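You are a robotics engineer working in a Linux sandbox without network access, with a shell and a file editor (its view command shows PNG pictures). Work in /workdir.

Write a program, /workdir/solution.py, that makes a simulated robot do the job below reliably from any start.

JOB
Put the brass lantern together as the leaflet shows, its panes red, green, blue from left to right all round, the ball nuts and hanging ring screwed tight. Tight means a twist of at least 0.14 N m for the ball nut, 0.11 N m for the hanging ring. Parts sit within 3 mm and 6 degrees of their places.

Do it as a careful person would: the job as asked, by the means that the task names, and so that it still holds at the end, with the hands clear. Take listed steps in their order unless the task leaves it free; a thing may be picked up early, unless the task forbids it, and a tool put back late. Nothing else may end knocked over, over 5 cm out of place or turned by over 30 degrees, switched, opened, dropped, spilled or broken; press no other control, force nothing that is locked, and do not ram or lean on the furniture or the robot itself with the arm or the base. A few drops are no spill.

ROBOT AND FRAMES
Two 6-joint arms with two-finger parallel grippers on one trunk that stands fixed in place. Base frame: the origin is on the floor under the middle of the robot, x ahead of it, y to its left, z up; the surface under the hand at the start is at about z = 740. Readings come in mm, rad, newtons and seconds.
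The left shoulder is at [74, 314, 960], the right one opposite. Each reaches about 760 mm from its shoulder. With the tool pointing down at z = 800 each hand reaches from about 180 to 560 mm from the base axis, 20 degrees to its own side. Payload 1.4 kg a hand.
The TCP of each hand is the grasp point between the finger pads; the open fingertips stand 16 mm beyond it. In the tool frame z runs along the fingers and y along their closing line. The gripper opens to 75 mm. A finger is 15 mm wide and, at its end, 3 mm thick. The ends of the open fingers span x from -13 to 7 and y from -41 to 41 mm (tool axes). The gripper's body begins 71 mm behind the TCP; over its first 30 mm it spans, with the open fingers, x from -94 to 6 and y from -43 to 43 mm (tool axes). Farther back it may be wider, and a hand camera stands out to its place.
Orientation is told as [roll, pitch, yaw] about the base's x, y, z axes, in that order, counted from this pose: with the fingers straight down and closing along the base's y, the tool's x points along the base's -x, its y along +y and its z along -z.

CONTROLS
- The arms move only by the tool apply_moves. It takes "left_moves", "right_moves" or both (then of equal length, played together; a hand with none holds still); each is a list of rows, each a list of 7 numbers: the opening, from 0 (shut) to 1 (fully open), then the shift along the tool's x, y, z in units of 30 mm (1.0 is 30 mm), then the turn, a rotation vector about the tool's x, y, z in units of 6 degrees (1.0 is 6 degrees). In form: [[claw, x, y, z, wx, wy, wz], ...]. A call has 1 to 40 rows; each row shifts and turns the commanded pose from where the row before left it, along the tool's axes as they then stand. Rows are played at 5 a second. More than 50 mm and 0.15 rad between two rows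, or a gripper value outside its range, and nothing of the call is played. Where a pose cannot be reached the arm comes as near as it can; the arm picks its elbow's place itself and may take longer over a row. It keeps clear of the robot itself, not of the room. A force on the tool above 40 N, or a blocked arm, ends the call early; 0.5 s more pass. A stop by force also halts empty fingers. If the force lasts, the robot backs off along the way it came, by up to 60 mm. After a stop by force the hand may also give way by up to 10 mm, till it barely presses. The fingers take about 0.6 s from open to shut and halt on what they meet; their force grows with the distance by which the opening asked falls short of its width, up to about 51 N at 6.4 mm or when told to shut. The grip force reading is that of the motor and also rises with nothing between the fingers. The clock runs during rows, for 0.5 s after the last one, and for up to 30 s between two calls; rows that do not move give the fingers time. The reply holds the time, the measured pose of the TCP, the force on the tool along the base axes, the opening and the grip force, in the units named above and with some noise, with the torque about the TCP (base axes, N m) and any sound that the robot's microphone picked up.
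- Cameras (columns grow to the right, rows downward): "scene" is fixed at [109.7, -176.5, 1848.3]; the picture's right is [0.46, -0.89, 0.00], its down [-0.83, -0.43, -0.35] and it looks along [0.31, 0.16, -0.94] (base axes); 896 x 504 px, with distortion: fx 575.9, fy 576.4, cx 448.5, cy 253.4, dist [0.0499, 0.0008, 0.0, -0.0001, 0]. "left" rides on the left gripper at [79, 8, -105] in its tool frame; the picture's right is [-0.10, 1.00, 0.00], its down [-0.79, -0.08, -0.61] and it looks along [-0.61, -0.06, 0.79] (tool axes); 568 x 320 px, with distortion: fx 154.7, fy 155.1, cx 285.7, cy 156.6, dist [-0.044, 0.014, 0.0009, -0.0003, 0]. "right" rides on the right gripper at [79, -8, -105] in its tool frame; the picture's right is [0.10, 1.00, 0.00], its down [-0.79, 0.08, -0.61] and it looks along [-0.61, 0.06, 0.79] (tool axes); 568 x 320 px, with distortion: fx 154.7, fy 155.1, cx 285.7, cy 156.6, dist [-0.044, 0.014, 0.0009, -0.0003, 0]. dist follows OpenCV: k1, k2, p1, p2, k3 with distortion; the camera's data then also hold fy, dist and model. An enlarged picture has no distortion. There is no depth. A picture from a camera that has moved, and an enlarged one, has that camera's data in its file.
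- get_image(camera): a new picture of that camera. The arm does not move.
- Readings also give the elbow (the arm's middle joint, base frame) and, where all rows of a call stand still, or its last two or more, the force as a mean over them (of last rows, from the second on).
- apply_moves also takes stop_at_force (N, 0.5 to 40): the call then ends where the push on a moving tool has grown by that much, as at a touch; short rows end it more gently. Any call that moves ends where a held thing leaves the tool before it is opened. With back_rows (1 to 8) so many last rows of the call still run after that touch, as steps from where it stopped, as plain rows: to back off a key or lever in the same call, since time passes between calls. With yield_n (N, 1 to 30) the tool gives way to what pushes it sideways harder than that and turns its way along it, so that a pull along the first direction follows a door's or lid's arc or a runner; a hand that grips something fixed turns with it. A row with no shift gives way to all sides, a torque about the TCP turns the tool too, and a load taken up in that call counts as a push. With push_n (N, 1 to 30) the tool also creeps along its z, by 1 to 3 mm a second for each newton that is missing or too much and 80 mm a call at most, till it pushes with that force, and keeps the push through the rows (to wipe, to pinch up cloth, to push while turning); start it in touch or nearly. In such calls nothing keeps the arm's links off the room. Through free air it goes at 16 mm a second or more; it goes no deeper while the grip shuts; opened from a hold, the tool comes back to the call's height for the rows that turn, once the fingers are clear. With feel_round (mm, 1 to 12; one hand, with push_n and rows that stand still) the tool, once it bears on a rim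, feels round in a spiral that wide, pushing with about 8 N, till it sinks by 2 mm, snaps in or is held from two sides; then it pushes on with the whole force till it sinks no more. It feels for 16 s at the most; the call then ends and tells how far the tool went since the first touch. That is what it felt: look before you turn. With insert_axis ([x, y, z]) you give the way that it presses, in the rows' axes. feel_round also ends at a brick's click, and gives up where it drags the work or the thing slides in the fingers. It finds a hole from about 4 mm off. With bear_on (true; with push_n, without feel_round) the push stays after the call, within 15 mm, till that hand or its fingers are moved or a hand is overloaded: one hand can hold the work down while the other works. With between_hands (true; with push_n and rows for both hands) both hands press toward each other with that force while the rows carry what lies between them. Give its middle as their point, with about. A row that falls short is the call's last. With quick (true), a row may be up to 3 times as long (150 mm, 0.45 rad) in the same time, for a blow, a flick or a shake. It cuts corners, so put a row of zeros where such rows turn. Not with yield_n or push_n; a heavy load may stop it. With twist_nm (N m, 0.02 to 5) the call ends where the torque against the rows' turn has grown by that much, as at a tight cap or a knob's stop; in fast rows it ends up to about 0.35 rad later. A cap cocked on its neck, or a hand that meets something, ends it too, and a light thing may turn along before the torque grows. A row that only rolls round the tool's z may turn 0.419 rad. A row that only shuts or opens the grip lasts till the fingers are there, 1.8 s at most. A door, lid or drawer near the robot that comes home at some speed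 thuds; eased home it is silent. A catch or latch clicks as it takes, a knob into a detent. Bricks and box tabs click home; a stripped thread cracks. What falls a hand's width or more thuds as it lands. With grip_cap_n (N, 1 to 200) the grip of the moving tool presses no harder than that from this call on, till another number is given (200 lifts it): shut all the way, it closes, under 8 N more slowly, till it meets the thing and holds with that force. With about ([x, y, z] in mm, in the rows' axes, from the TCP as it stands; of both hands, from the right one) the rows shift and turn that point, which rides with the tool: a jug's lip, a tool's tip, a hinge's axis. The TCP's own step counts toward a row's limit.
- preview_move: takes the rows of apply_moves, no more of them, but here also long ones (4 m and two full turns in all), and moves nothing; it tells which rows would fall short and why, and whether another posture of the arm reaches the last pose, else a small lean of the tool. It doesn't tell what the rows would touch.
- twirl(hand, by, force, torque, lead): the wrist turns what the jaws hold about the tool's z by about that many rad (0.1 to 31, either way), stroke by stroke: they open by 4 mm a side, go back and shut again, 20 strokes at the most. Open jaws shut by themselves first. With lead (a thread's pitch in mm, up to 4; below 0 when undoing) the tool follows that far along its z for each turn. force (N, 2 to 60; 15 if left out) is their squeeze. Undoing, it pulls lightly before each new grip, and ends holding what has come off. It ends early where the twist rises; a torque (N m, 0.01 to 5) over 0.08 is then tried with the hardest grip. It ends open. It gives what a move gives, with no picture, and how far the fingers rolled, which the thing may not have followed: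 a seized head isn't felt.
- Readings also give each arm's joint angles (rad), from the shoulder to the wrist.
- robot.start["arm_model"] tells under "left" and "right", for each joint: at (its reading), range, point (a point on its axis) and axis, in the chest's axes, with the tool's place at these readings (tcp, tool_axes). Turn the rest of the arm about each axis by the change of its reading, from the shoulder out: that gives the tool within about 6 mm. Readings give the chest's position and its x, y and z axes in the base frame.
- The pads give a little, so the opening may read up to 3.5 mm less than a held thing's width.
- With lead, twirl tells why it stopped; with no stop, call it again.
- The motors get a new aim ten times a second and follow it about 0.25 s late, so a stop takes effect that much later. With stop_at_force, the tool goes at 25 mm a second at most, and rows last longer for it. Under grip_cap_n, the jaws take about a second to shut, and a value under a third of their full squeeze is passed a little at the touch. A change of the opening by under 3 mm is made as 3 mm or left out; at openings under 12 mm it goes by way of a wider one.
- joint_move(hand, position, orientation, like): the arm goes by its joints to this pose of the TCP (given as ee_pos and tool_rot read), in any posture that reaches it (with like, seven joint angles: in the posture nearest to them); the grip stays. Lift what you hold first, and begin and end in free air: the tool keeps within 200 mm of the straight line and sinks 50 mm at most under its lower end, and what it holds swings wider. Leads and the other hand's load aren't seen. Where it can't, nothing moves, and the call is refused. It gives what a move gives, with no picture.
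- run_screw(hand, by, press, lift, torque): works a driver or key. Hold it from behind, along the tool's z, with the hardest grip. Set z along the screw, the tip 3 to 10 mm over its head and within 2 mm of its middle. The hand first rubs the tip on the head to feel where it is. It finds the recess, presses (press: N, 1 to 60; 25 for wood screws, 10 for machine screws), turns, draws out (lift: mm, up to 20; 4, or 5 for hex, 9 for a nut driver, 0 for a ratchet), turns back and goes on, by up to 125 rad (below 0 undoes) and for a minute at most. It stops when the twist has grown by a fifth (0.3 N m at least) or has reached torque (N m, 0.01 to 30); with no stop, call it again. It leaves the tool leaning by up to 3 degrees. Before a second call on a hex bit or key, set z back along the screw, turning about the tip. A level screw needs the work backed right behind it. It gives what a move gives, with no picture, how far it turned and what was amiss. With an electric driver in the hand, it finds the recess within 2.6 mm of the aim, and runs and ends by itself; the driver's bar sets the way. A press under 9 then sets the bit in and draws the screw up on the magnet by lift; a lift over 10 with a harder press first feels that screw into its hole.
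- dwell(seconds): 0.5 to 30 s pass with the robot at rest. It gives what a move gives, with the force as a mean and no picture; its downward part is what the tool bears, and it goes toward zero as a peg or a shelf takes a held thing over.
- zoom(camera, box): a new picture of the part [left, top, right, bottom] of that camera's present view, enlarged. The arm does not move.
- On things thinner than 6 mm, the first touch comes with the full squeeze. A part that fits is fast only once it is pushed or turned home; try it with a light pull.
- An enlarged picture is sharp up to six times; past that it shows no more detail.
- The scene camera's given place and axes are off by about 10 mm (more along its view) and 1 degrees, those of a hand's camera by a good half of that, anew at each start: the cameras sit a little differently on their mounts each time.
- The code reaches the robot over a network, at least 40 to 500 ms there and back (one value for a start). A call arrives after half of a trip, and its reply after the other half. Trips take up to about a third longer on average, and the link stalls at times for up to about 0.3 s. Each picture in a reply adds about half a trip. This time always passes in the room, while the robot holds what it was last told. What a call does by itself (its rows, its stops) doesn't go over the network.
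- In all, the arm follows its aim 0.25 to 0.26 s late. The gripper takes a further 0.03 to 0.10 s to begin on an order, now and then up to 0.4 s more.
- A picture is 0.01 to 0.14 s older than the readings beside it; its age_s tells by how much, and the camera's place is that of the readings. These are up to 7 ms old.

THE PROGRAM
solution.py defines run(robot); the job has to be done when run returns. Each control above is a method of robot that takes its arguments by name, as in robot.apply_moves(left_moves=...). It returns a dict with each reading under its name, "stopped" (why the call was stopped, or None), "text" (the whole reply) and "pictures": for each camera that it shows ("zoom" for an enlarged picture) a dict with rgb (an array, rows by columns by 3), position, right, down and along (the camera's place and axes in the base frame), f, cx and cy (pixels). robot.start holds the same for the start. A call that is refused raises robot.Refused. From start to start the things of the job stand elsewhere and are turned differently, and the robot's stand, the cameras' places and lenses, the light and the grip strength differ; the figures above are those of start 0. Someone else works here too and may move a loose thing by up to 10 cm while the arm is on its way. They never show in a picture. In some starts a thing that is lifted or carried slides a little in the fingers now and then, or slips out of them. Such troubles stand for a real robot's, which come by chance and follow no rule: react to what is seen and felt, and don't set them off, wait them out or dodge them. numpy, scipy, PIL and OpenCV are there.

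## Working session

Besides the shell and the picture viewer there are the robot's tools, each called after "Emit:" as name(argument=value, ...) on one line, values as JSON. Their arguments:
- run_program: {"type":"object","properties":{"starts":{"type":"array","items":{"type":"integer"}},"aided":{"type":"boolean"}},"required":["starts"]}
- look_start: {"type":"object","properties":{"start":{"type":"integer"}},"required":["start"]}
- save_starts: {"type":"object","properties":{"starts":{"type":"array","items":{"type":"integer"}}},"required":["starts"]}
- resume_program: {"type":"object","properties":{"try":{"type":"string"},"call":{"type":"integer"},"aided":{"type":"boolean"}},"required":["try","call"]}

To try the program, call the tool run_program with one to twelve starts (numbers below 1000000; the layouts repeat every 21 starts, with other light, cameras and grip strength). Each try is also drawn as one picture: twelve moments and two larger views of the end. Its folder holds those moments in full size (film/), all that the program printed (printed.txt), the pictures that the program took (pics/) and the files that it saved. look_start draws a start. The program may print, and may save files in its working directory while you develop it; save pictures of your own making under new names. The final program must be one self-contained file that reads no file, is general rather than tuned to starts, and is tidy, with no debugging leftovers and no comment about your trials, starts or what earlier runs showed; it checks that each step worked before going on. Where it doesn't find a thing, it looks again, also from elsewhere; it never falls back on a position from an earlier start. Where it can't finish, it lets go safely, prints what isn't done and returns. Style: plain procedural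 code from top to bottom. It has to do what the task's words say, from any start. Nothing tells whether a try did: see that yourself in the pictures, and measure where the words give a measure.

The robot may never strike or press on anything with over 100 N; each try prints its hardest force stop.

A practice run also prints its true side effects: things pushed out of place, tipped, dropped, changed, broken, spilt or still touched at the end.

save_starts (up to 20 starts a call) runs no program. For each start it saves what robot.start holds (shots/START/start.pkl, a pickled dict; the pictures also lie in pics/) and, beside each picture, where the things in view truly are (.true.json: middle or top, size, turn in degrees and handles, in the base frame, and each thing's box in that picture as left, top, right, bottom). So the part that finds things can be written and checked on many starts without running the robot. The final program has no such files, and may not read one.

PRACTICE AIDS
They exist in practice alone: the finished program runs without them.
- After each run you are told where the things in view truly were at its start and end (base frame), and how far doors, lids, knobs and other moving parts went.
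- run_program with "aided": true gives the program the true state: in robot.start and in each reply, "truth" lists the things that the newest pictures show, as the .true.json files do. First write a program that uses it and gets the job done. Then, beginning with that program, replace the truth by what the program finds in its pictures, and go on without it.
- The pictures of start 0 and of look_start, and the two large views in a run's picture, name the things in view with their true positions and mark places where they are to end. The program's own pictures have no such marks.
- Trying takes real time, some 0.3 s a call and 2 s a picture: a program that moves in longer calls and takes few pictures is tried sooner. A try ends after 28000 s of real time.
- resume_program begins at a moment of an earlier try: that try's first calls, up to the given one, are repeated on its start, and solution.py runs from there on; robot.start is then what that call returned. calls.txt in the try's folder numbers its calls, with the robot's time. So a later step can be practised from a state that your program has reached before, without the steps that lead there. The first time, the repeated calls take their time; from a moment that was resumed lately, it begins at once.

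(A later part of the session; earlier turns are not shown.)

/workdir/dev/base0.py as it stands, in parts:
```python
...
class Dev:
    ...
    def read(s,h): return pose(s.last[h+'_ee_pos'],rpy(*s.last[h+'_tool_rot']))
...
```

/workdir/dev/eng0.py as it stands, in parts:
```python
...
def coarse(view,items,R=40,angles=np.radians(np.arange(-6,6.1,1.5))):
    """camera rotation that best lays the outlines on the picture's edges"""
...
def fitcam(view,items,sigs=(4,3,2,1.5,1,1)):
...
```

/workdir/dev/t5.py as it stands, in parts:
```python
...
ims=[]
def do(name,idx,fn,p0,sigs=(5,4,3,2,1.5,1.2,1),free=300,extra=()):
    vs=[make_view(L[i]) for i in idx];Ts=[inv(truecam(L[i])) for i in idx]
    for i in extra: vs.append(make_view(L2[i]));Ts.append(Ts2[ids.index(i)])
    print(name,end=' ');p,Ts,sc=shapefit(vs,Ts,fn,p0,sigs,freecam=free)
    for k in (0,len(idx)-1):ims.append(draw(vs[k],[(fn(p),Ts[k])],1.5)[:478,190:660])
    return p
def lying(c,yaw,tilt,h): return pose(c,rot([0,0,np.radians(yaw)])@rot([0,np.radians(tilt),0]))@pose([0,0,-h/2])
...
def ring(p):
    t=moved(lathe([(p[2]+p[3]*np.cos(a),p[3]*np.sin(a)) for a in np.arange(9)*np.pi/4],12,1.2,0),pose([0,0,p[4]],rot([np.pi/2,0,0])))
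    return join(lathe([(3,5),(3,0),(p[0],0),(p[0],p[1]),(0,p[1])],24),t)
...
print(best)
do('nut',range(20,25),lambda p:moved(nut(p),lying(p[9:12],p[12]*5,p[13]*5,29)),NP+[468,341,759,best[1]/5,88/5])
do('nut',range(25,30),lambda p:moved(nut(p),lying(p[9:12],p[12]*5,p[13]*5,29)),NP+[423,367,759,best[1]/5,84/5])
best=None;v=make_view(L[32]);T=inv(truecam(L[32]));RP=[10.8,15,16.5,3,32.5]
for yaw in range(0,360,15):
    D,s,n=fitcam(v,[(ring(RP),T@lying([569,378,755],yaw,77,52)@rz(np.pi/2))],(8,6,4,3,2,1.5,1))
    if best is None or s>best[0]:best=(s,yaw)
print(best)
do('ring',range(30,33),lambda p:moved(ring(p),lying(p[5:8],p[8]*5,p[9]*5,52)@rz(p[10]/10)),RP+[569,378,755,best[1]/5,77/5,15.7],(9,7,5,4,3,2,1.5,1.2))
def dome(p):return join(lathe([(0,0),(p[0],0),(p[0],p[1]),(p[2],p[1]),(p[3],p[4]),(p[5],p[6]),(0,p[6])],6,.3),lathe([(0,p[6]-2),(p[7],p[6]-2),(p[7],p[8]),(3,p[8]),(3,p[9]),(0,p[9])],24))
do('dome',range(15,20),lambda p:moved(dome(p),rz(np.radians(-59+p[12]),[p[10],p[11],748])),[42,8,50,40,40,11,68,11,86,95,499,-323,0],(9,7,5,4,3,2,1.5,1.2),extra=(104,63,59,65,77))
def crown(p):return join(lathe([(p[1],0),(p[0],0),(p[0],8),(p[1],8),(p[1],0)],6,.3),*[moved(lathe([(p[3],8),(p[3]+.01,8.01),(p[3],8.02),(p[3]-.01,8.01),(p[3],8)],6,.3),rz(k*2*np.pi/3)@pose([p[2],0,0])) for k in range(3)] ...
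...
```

View /tmp/a.png

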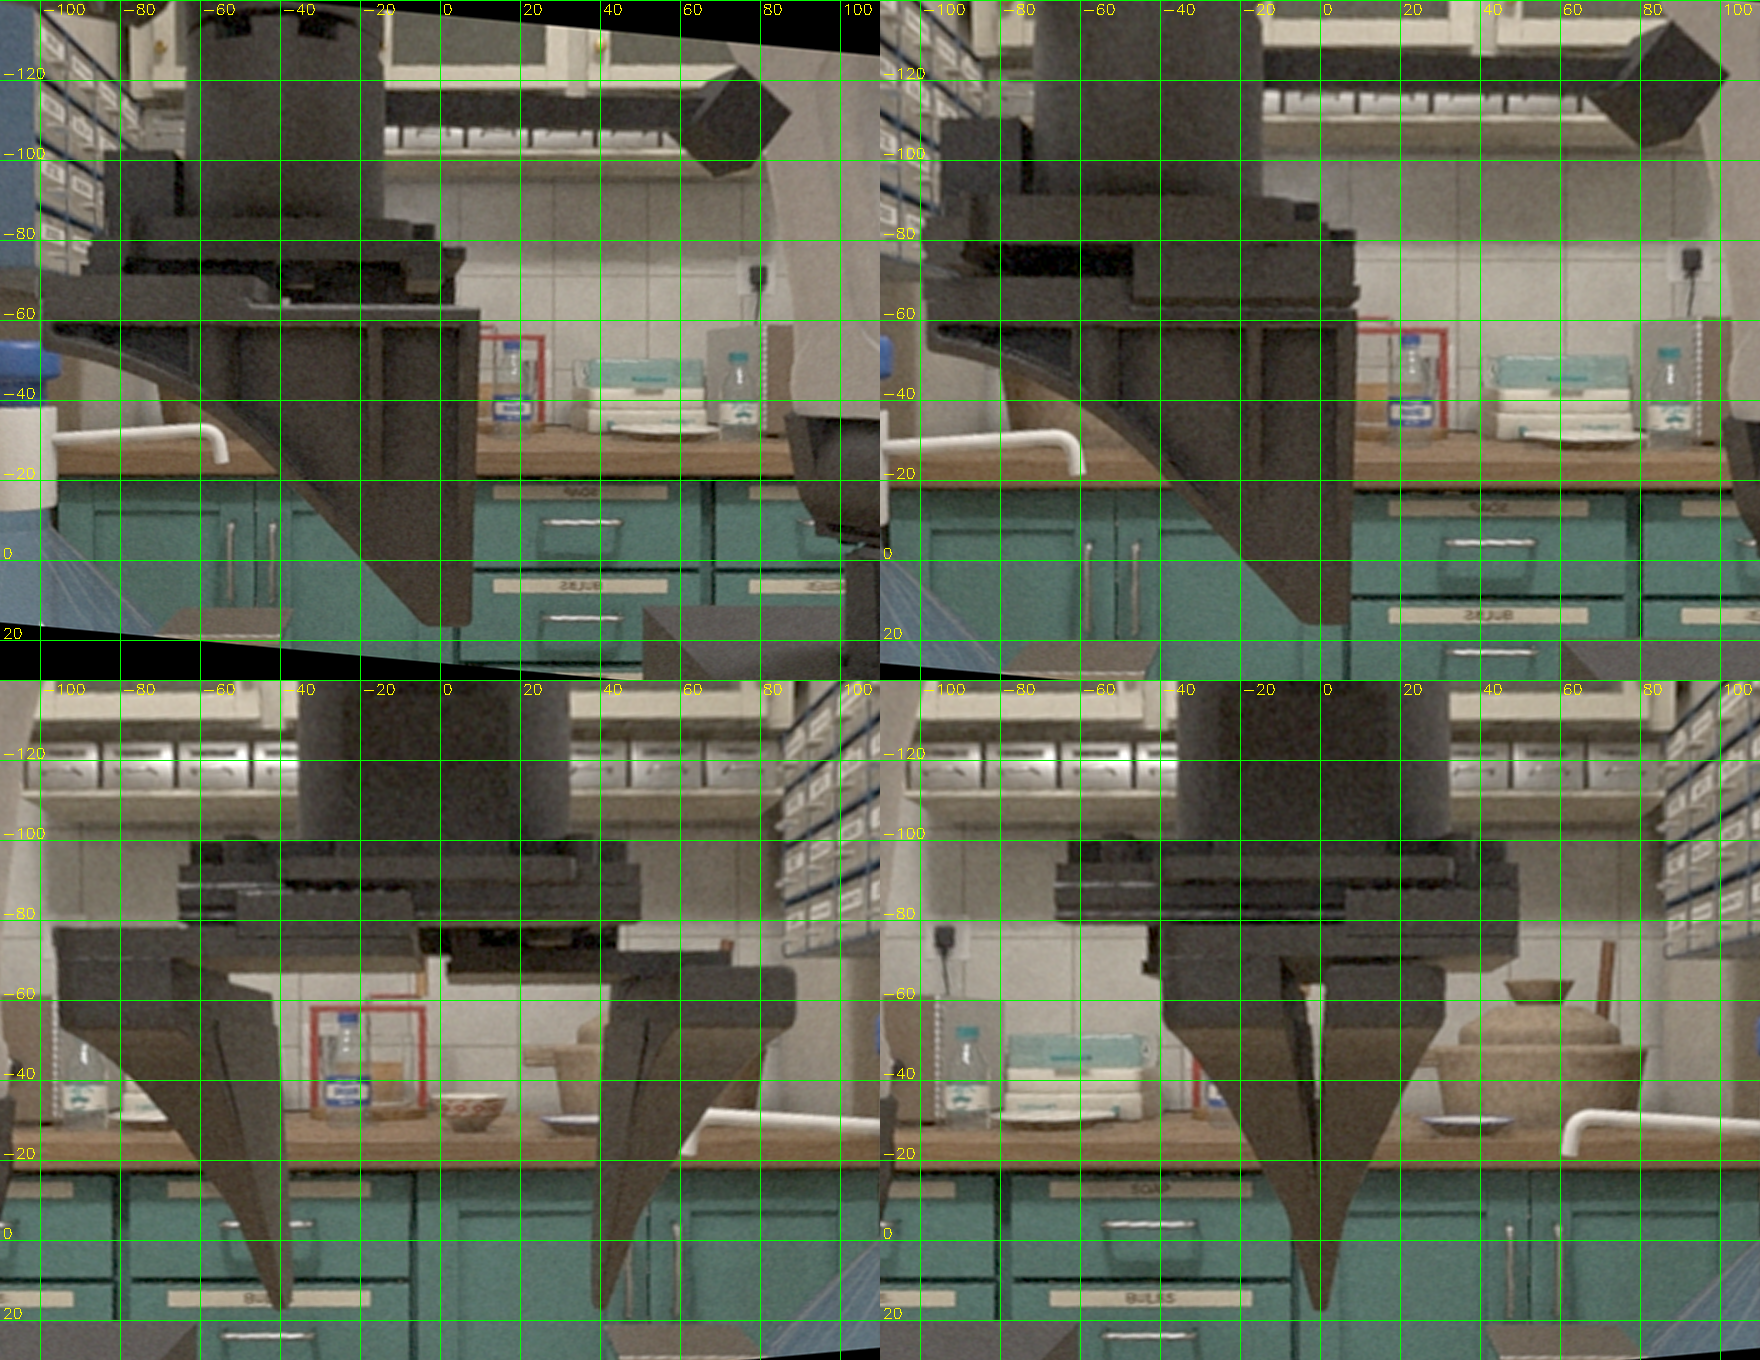

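```bash
cd /workdir/dev; rm /tmp/a.png; python3 - <<'E'
s=open('t5.py').read()
s=s.replace("    for i in extra: vs.append","    Ts=[coarse(v,[(fn(np.array(p0,float)),T)],25,[0])@T for v,T in zip(vs,Ts)]\n    for i in extra: vs.append")
s=s.replace("sigs=(5,4,3,2,1.5,1.2,1),free=300","sigs=(4,3,2,1.5,1.2,1),free=10")
s=s.replace("extra=(104,63,59,65,77))","extra=(65,))").replace("(9,7,5,4,3,2,1.5,1.2)","(5,4,3,2,1.5,1.2)")
s=s.replace("""    D,s,n=fitcam(v,[(ring(RP),T@lying([569,378,755],yaw,77,52)@rz(np.pi/2))],(8,6,4,3,2,1.5,1))""","""    T1=T@lying([569,378,755],yaw,77,52)@rz(np.pi/2);T1=coarse(v,[(ring(RP),T1)],25,[0])@T1;D,s,n=fitcam(v,[(ring(RP),T1)])""")
s=s.replace("extra=(65,))","extra=())").replace("best[1]/5,88/5","177/5,88/5").replace("best[1]/5,84/5","180/5,96/5")
open('t5.py','w').write(s)
E
timeout 500 python3 t5.py
```

```text
(np.float64(0.6001427413924436), 195)
nut 1 [10.77, 13.2, 5.84, 16.41, 7.78, 21.4, 6.23, 25.92, 30.12, 467.76, 341.08, 759.1, 35.94, 17.34] 0.648
nut 1 [8.8, 11.61, 5.79, 14.6, 7.46, 20.27, 5.06, 28.81, 29.04, 423.77, 367.35, 758.97, 36.54, 19.59] 0.325
(np.float64(0.36375982624056136), 45)
ring 1.2 [7.83, 10.04, 16.07, 1.63, 30.14, 568.88, 378.54, 754.25, 6.85, 15.84, 21.72] 0.339
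dome 1.2 [42.0, 5.38, 51.53, 43.59, 41.44, 12.94, 69.05, 11.05, 85.77, 94.02, 499.97, -323.27, -0.04] 0.673
crown 1 [79.75, 45.66, 66.02, 3.73, 503.11, -483.33, 0.12] 0.72
candle 1 [17.84, 60.6, 15.92, 62.71, 540.34, -219.55] 0.646
frame 1 [0.25, 70.25, 12.27, 19.92, 75.96, 27.09, 61.12, 48.8, 57.98, 52.0, 21.22, 26.52, 139.15, 63.47, 2.05, 25.27, 25.25, 34.01, 27.16, 80.0] 0.678
0.8 [25.72, 1.83, 22.11, 54.74, 21.74, 3.24, 11.86, 19.33, 22.88, 22.6, 20.14, 0.0, 454.41, -216.99] 0.656
```

View /tmp/a.png

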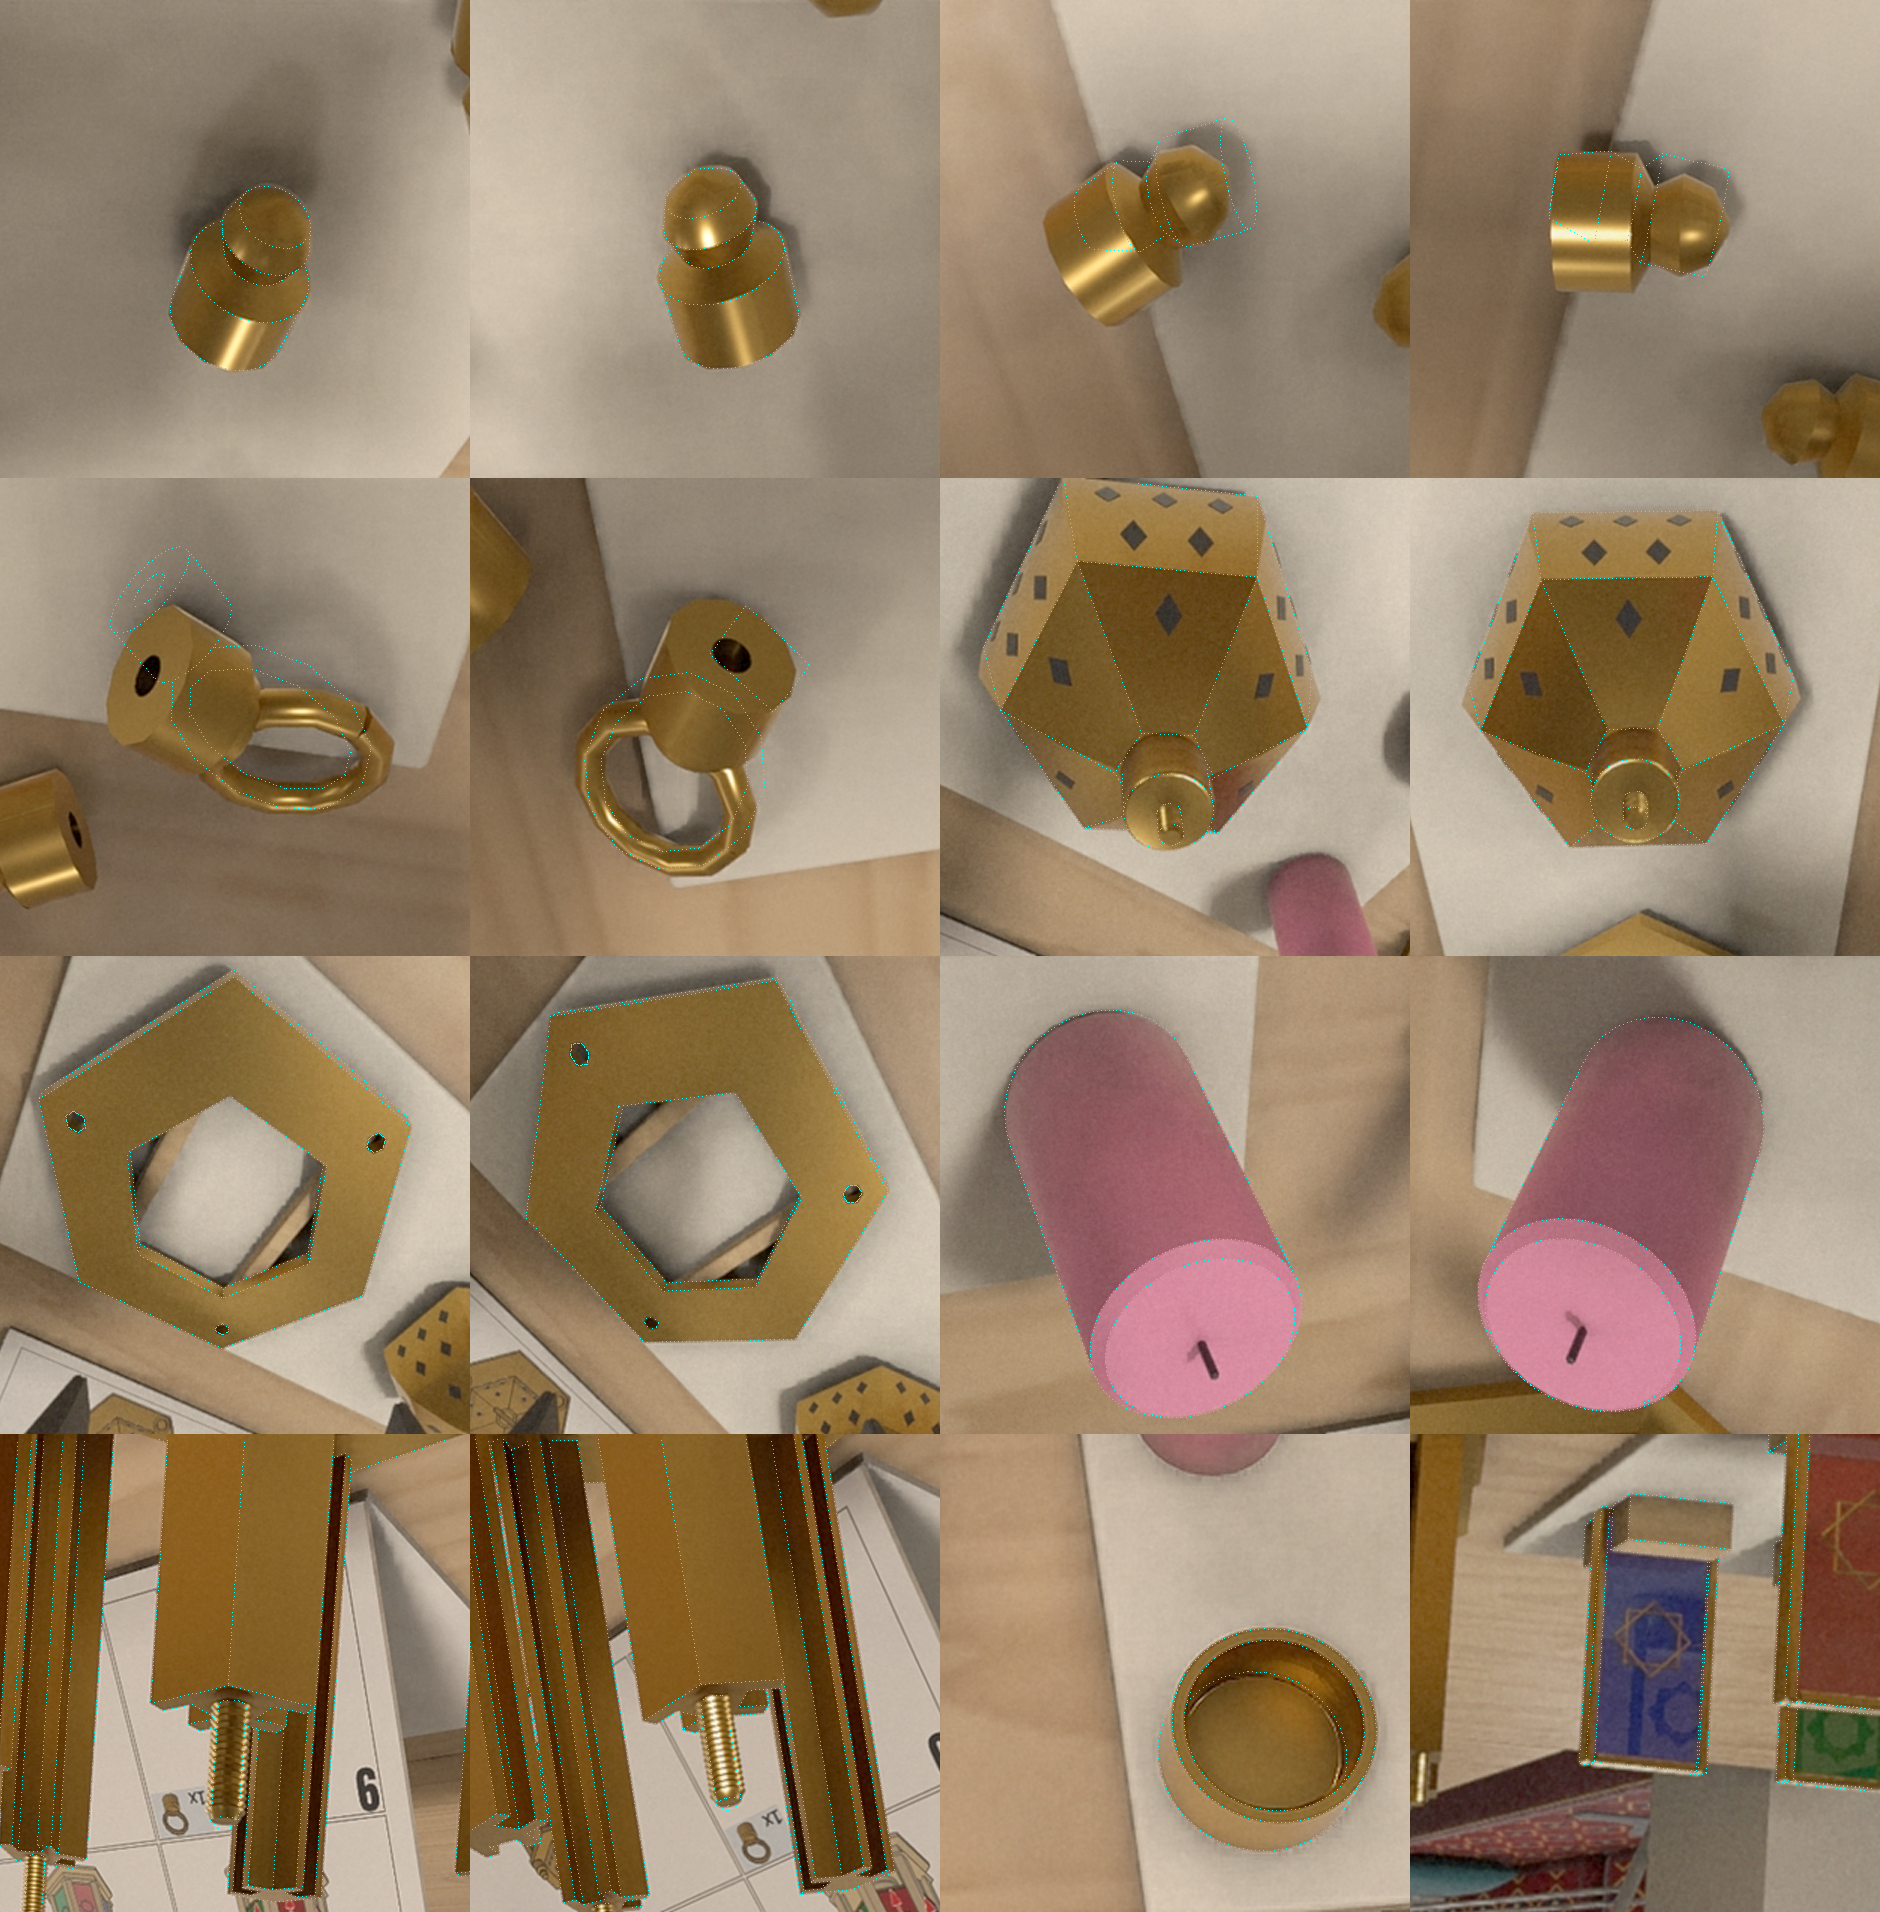

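```bash
cd /workdir; ls; ls dev runs; wc -l dev/*.py; cat dev/base0.py
```

```text
dev
pics
runs
shots
solution.py
start0
dev:
base0.py
dog.py
e1.py
e2.py
eng0.py
fit2.pkl
k0.py
sfit.py
t1.py
t2.py
t3.py
t4.py
t5.py

runs:
002_start0
003_start0
004_start0
004_start2
005_start2
   88 dev/base0.py
    7 dev/dog.py
   24 dev/e1.py
   53 dev/e2.py
  138 dev/eng0.py
   33 dev/k0.py
   21 dev/sfit.py
   13 dev/t1.py
   25 dev/t2.py
   29 dev/t3.py
   28 dev/t4.py
   46 dev/t5.py
  505 total
import numpy as np, cv2, pickle, time
from scipy.spatial.transform import Rotation
np.set_printoptions(precision=2,suppress=True,linewidth=200)
def rot(v): return cv2.Rodrigues(np.asarray(v,float))[0]
def rotvec(R): return Rotation.from_matrix(R).as_rotvec()
def pose(p=(0,0,0),R=None):
    T=np.eye(4);T[:3,3]=p
    if R is not None:T[:3,:3]=R
    return T
def inv(T): return pose(-T[:3,:3].T@T[:3,3],T[:3,:3].T)
def unit(v): v=np.asarray(v,float);return v/np.linalg.norm(v)
def app(T,P): return np.asarray(P,float)@T[:3,:3].T+T[:3,3]
DOWN=np.diag([-1.,1,-1])
def rpy(r,p,y): return rot([0,0,y])@rot([0,p,0])@rot([r,0,0])@DOWN
SIDE={'left':1,'right':-1}
LO=np.array([-2.583,-1.536,0.035,-1.536,0.035,-2.059]);HI=np.array([3.019,2.059,3.054,1.536,3.107,2.059])
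def chain(hand,q):
    s=SIDE[hand];h=np.pi/2
    T=pose([60,300*s,960],rot([0,0,-s*q[0]]));out=[T]
    T=T@pose([20,0,0],rot([0,q[1],0]));out.append(T)
    T=T@pose([0,0,264],rot([0,q[2]-h,0]));out.append(T)
    T=T@pose([245,0,60],rot([0,q[3]-h,0]));out.append(T)
    T=T@pose([0,0,-74],rot([s*(q[4]-h),0,0]));out.append(T)
    T=T@pose([0,0,-35.3],rot([0,0,s*q[5]]));out.append(T)
    out.append(T@pose([-44,0,-131],DOWN))
    return out
def fk(hand,q): return chain(hand,q)[-1]
def ik(hand,T):
    s=SIDE[hand];h=np.pi/2
    W=app(T,[-44,0,-166.3])-[60,300*s,960]
    a=np.arctan2(W[1],W[0]);R=rot([0,0,-a])@T[:3,:3];z=R[:,2]
    pitch=np.arctan2(-z[0],-z[2]);side=np.arcsin(np.clip(z[1],-1,1))
    r=np.hypot(W[0],W[1])-20+74*np.sin(pitch);v=W[2]+74*np.cos(pitch)
    L=np.hypot(245,60);d=np.hypot(r,v);c=(d*d-264**2-L*L)/(2*264*L)
    if abs(c)>1:return None
    b=np.arccos(c);q2=np.arctan2(r,v)-np.arctan2(L*np.sin(b),264+L*c);q3=b+np.arctan2(60,245)
    M=(rot([0,pitch,0])@rot([side,0,0])).T@R@DOWN
    return np.array([-s*a,q2,q3,pitch+np.pi-q2-q3,h+s*side,s*np.arctan2(M[1,0],M[0,0])])
def ok(q,m=0.03): return q is not None and (q>LO+m).all() and (q<HI-m).all()
class Dev:
    def __init__(s,robot):
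        s.r=robot;s.last=robot.start;s.log=[];s.cmd={h:s.read(h) for h in SIDE};s.claw={h:1. for h in SIDE}
    def read(s,h): return pose(s.last[h+'_ee_pos'],rpy(*s.last[h+'_tool_rot']))
    def q(s,h): return np.delete(s.last[h+'_joint angles'],2)
    def path(s,h,Ts,**k):
        for i in range(0,len(Ts),40):
            rows=[];C=s.cmd[h]
            for T in Ts[i:i+40]:
                D=inv(C)@T;rows.append([s.claw[h],*(D[:3,3]/30),*(rotvec(D[:3,:3])/np.radians(6))]);C=T
            rows=[[float(x) for x in r] for r in rows]
            s.last=s.r.apply_moves(**{h+'_moves':rows},**k);s.cmd[h]=C
            if s.last['stopped']:
                print('STOP',s.last['stopped']);s.cmd[h]=s.read(h);break
        return s.last
    def line(s,h,T,step=40,**k):
        C=s.cmd[h];w=rotvec(C[:3,:3].T@T[:3,:3]);d=T[:3,3]-C[:3,3]
        n=int(max(np.linalg.norm(d)/step,np.linalg.norm(w)/0.12*40/step))+1
        return s.path(h,[pose(C[:3,3]+d*(i+1)/n,C[:3,:3]@rot(w*(i+1)/n)) for i in range(n)],**k)
    def jgo(s,h,T,**k):
        q0=ik(h,s.cmd[h]);q1=ik(h,T);assert ok(q1,0),q1
        n=1
        while True:
            Ts=[fk(h,q0+(q1-q0)*i/n) for i in range(n+1)]
            if all(np.linalg.norm(a[:3,3]-b[:3,3])<45 and np.linalg.norm(rotvec(a[:3,:3].T@b[:3,:3]))<0.14 for a,b in zip(Ts,Ts[1:])):break
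            n+=1
        return s.path(h,Ts[1:]+[T],**k)
    def grip(s,h,v,n=1,**k):
        s.claw[h]=v;return s.path(h,[s.cmd[h]]*n,**k)
    def pic(s,cam,box=None,tag=''):
        r=s.r.get_image(camera=cam) if box is None else s.r.zoom(camera=cam,box=[float(b) for b in box])
        P=dict(list(r['pictures'].values())[0]);P.update(cam=cam,tag=tag,state={k:v for k,v in s.last.items() if k not in('pictures','text','arm_model')},truth=r.get('truth'),cmd={h:s.cmd[h].copy() for h in SIDE})
        s.log.append(P);return P
    def zoom_at(s,cam,X,rad,tag=''):
        if cam=='scene':P=s.r.start['pictures']['scene'];C=campose(P)
        else:P=s.r.start['pictures'][cam];C=s.read(cam)@mount(s.r.start,cam)
        x=app(inv(C),X);u=P['f']*x[:2]/x[2]+[P['cx'],P['cy']];H,W=P['rgb'].shape[:2]
        hh=max(P['f']*rad/x[2],H/12);ww=hh*W/H
        if hh>H/2:return s.pic(cam,None,tag)
        u=np.clip(u,[ww,hh],[W-ww,H-hh])
        return s.pic(cam,[u[0]-ww,u[1]-hh,u[0]+ww,u[1]+hh],tag)
    def save(s):pickle.dump(s.log,open('log.pkl','wb'))
def campose(P):
    R=np.array([P['right'],P['down'],P['along']]).T;U,_,V=np.linalg.svd(R);return pose(P['position'],U@V)
def mount(st,h): return inv(pose(st[h+'_ee_pos'],rpy(*st[h+'_tool_rot'])))@campose(st['pictures'][h])
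def look_pose(h,X,dist,az,el,roll=0):
    """tool pose such that the ray through the upper middle of the picture hits X; az: direction in which the tool's -x points"""
    R=rpy(roll,el,az);ray=R@unit([-0.25,0,1]);cam=np.array(X)-ray*dist
    return pose(cam-R@[79,8*SIDE[h],-105],R)
```

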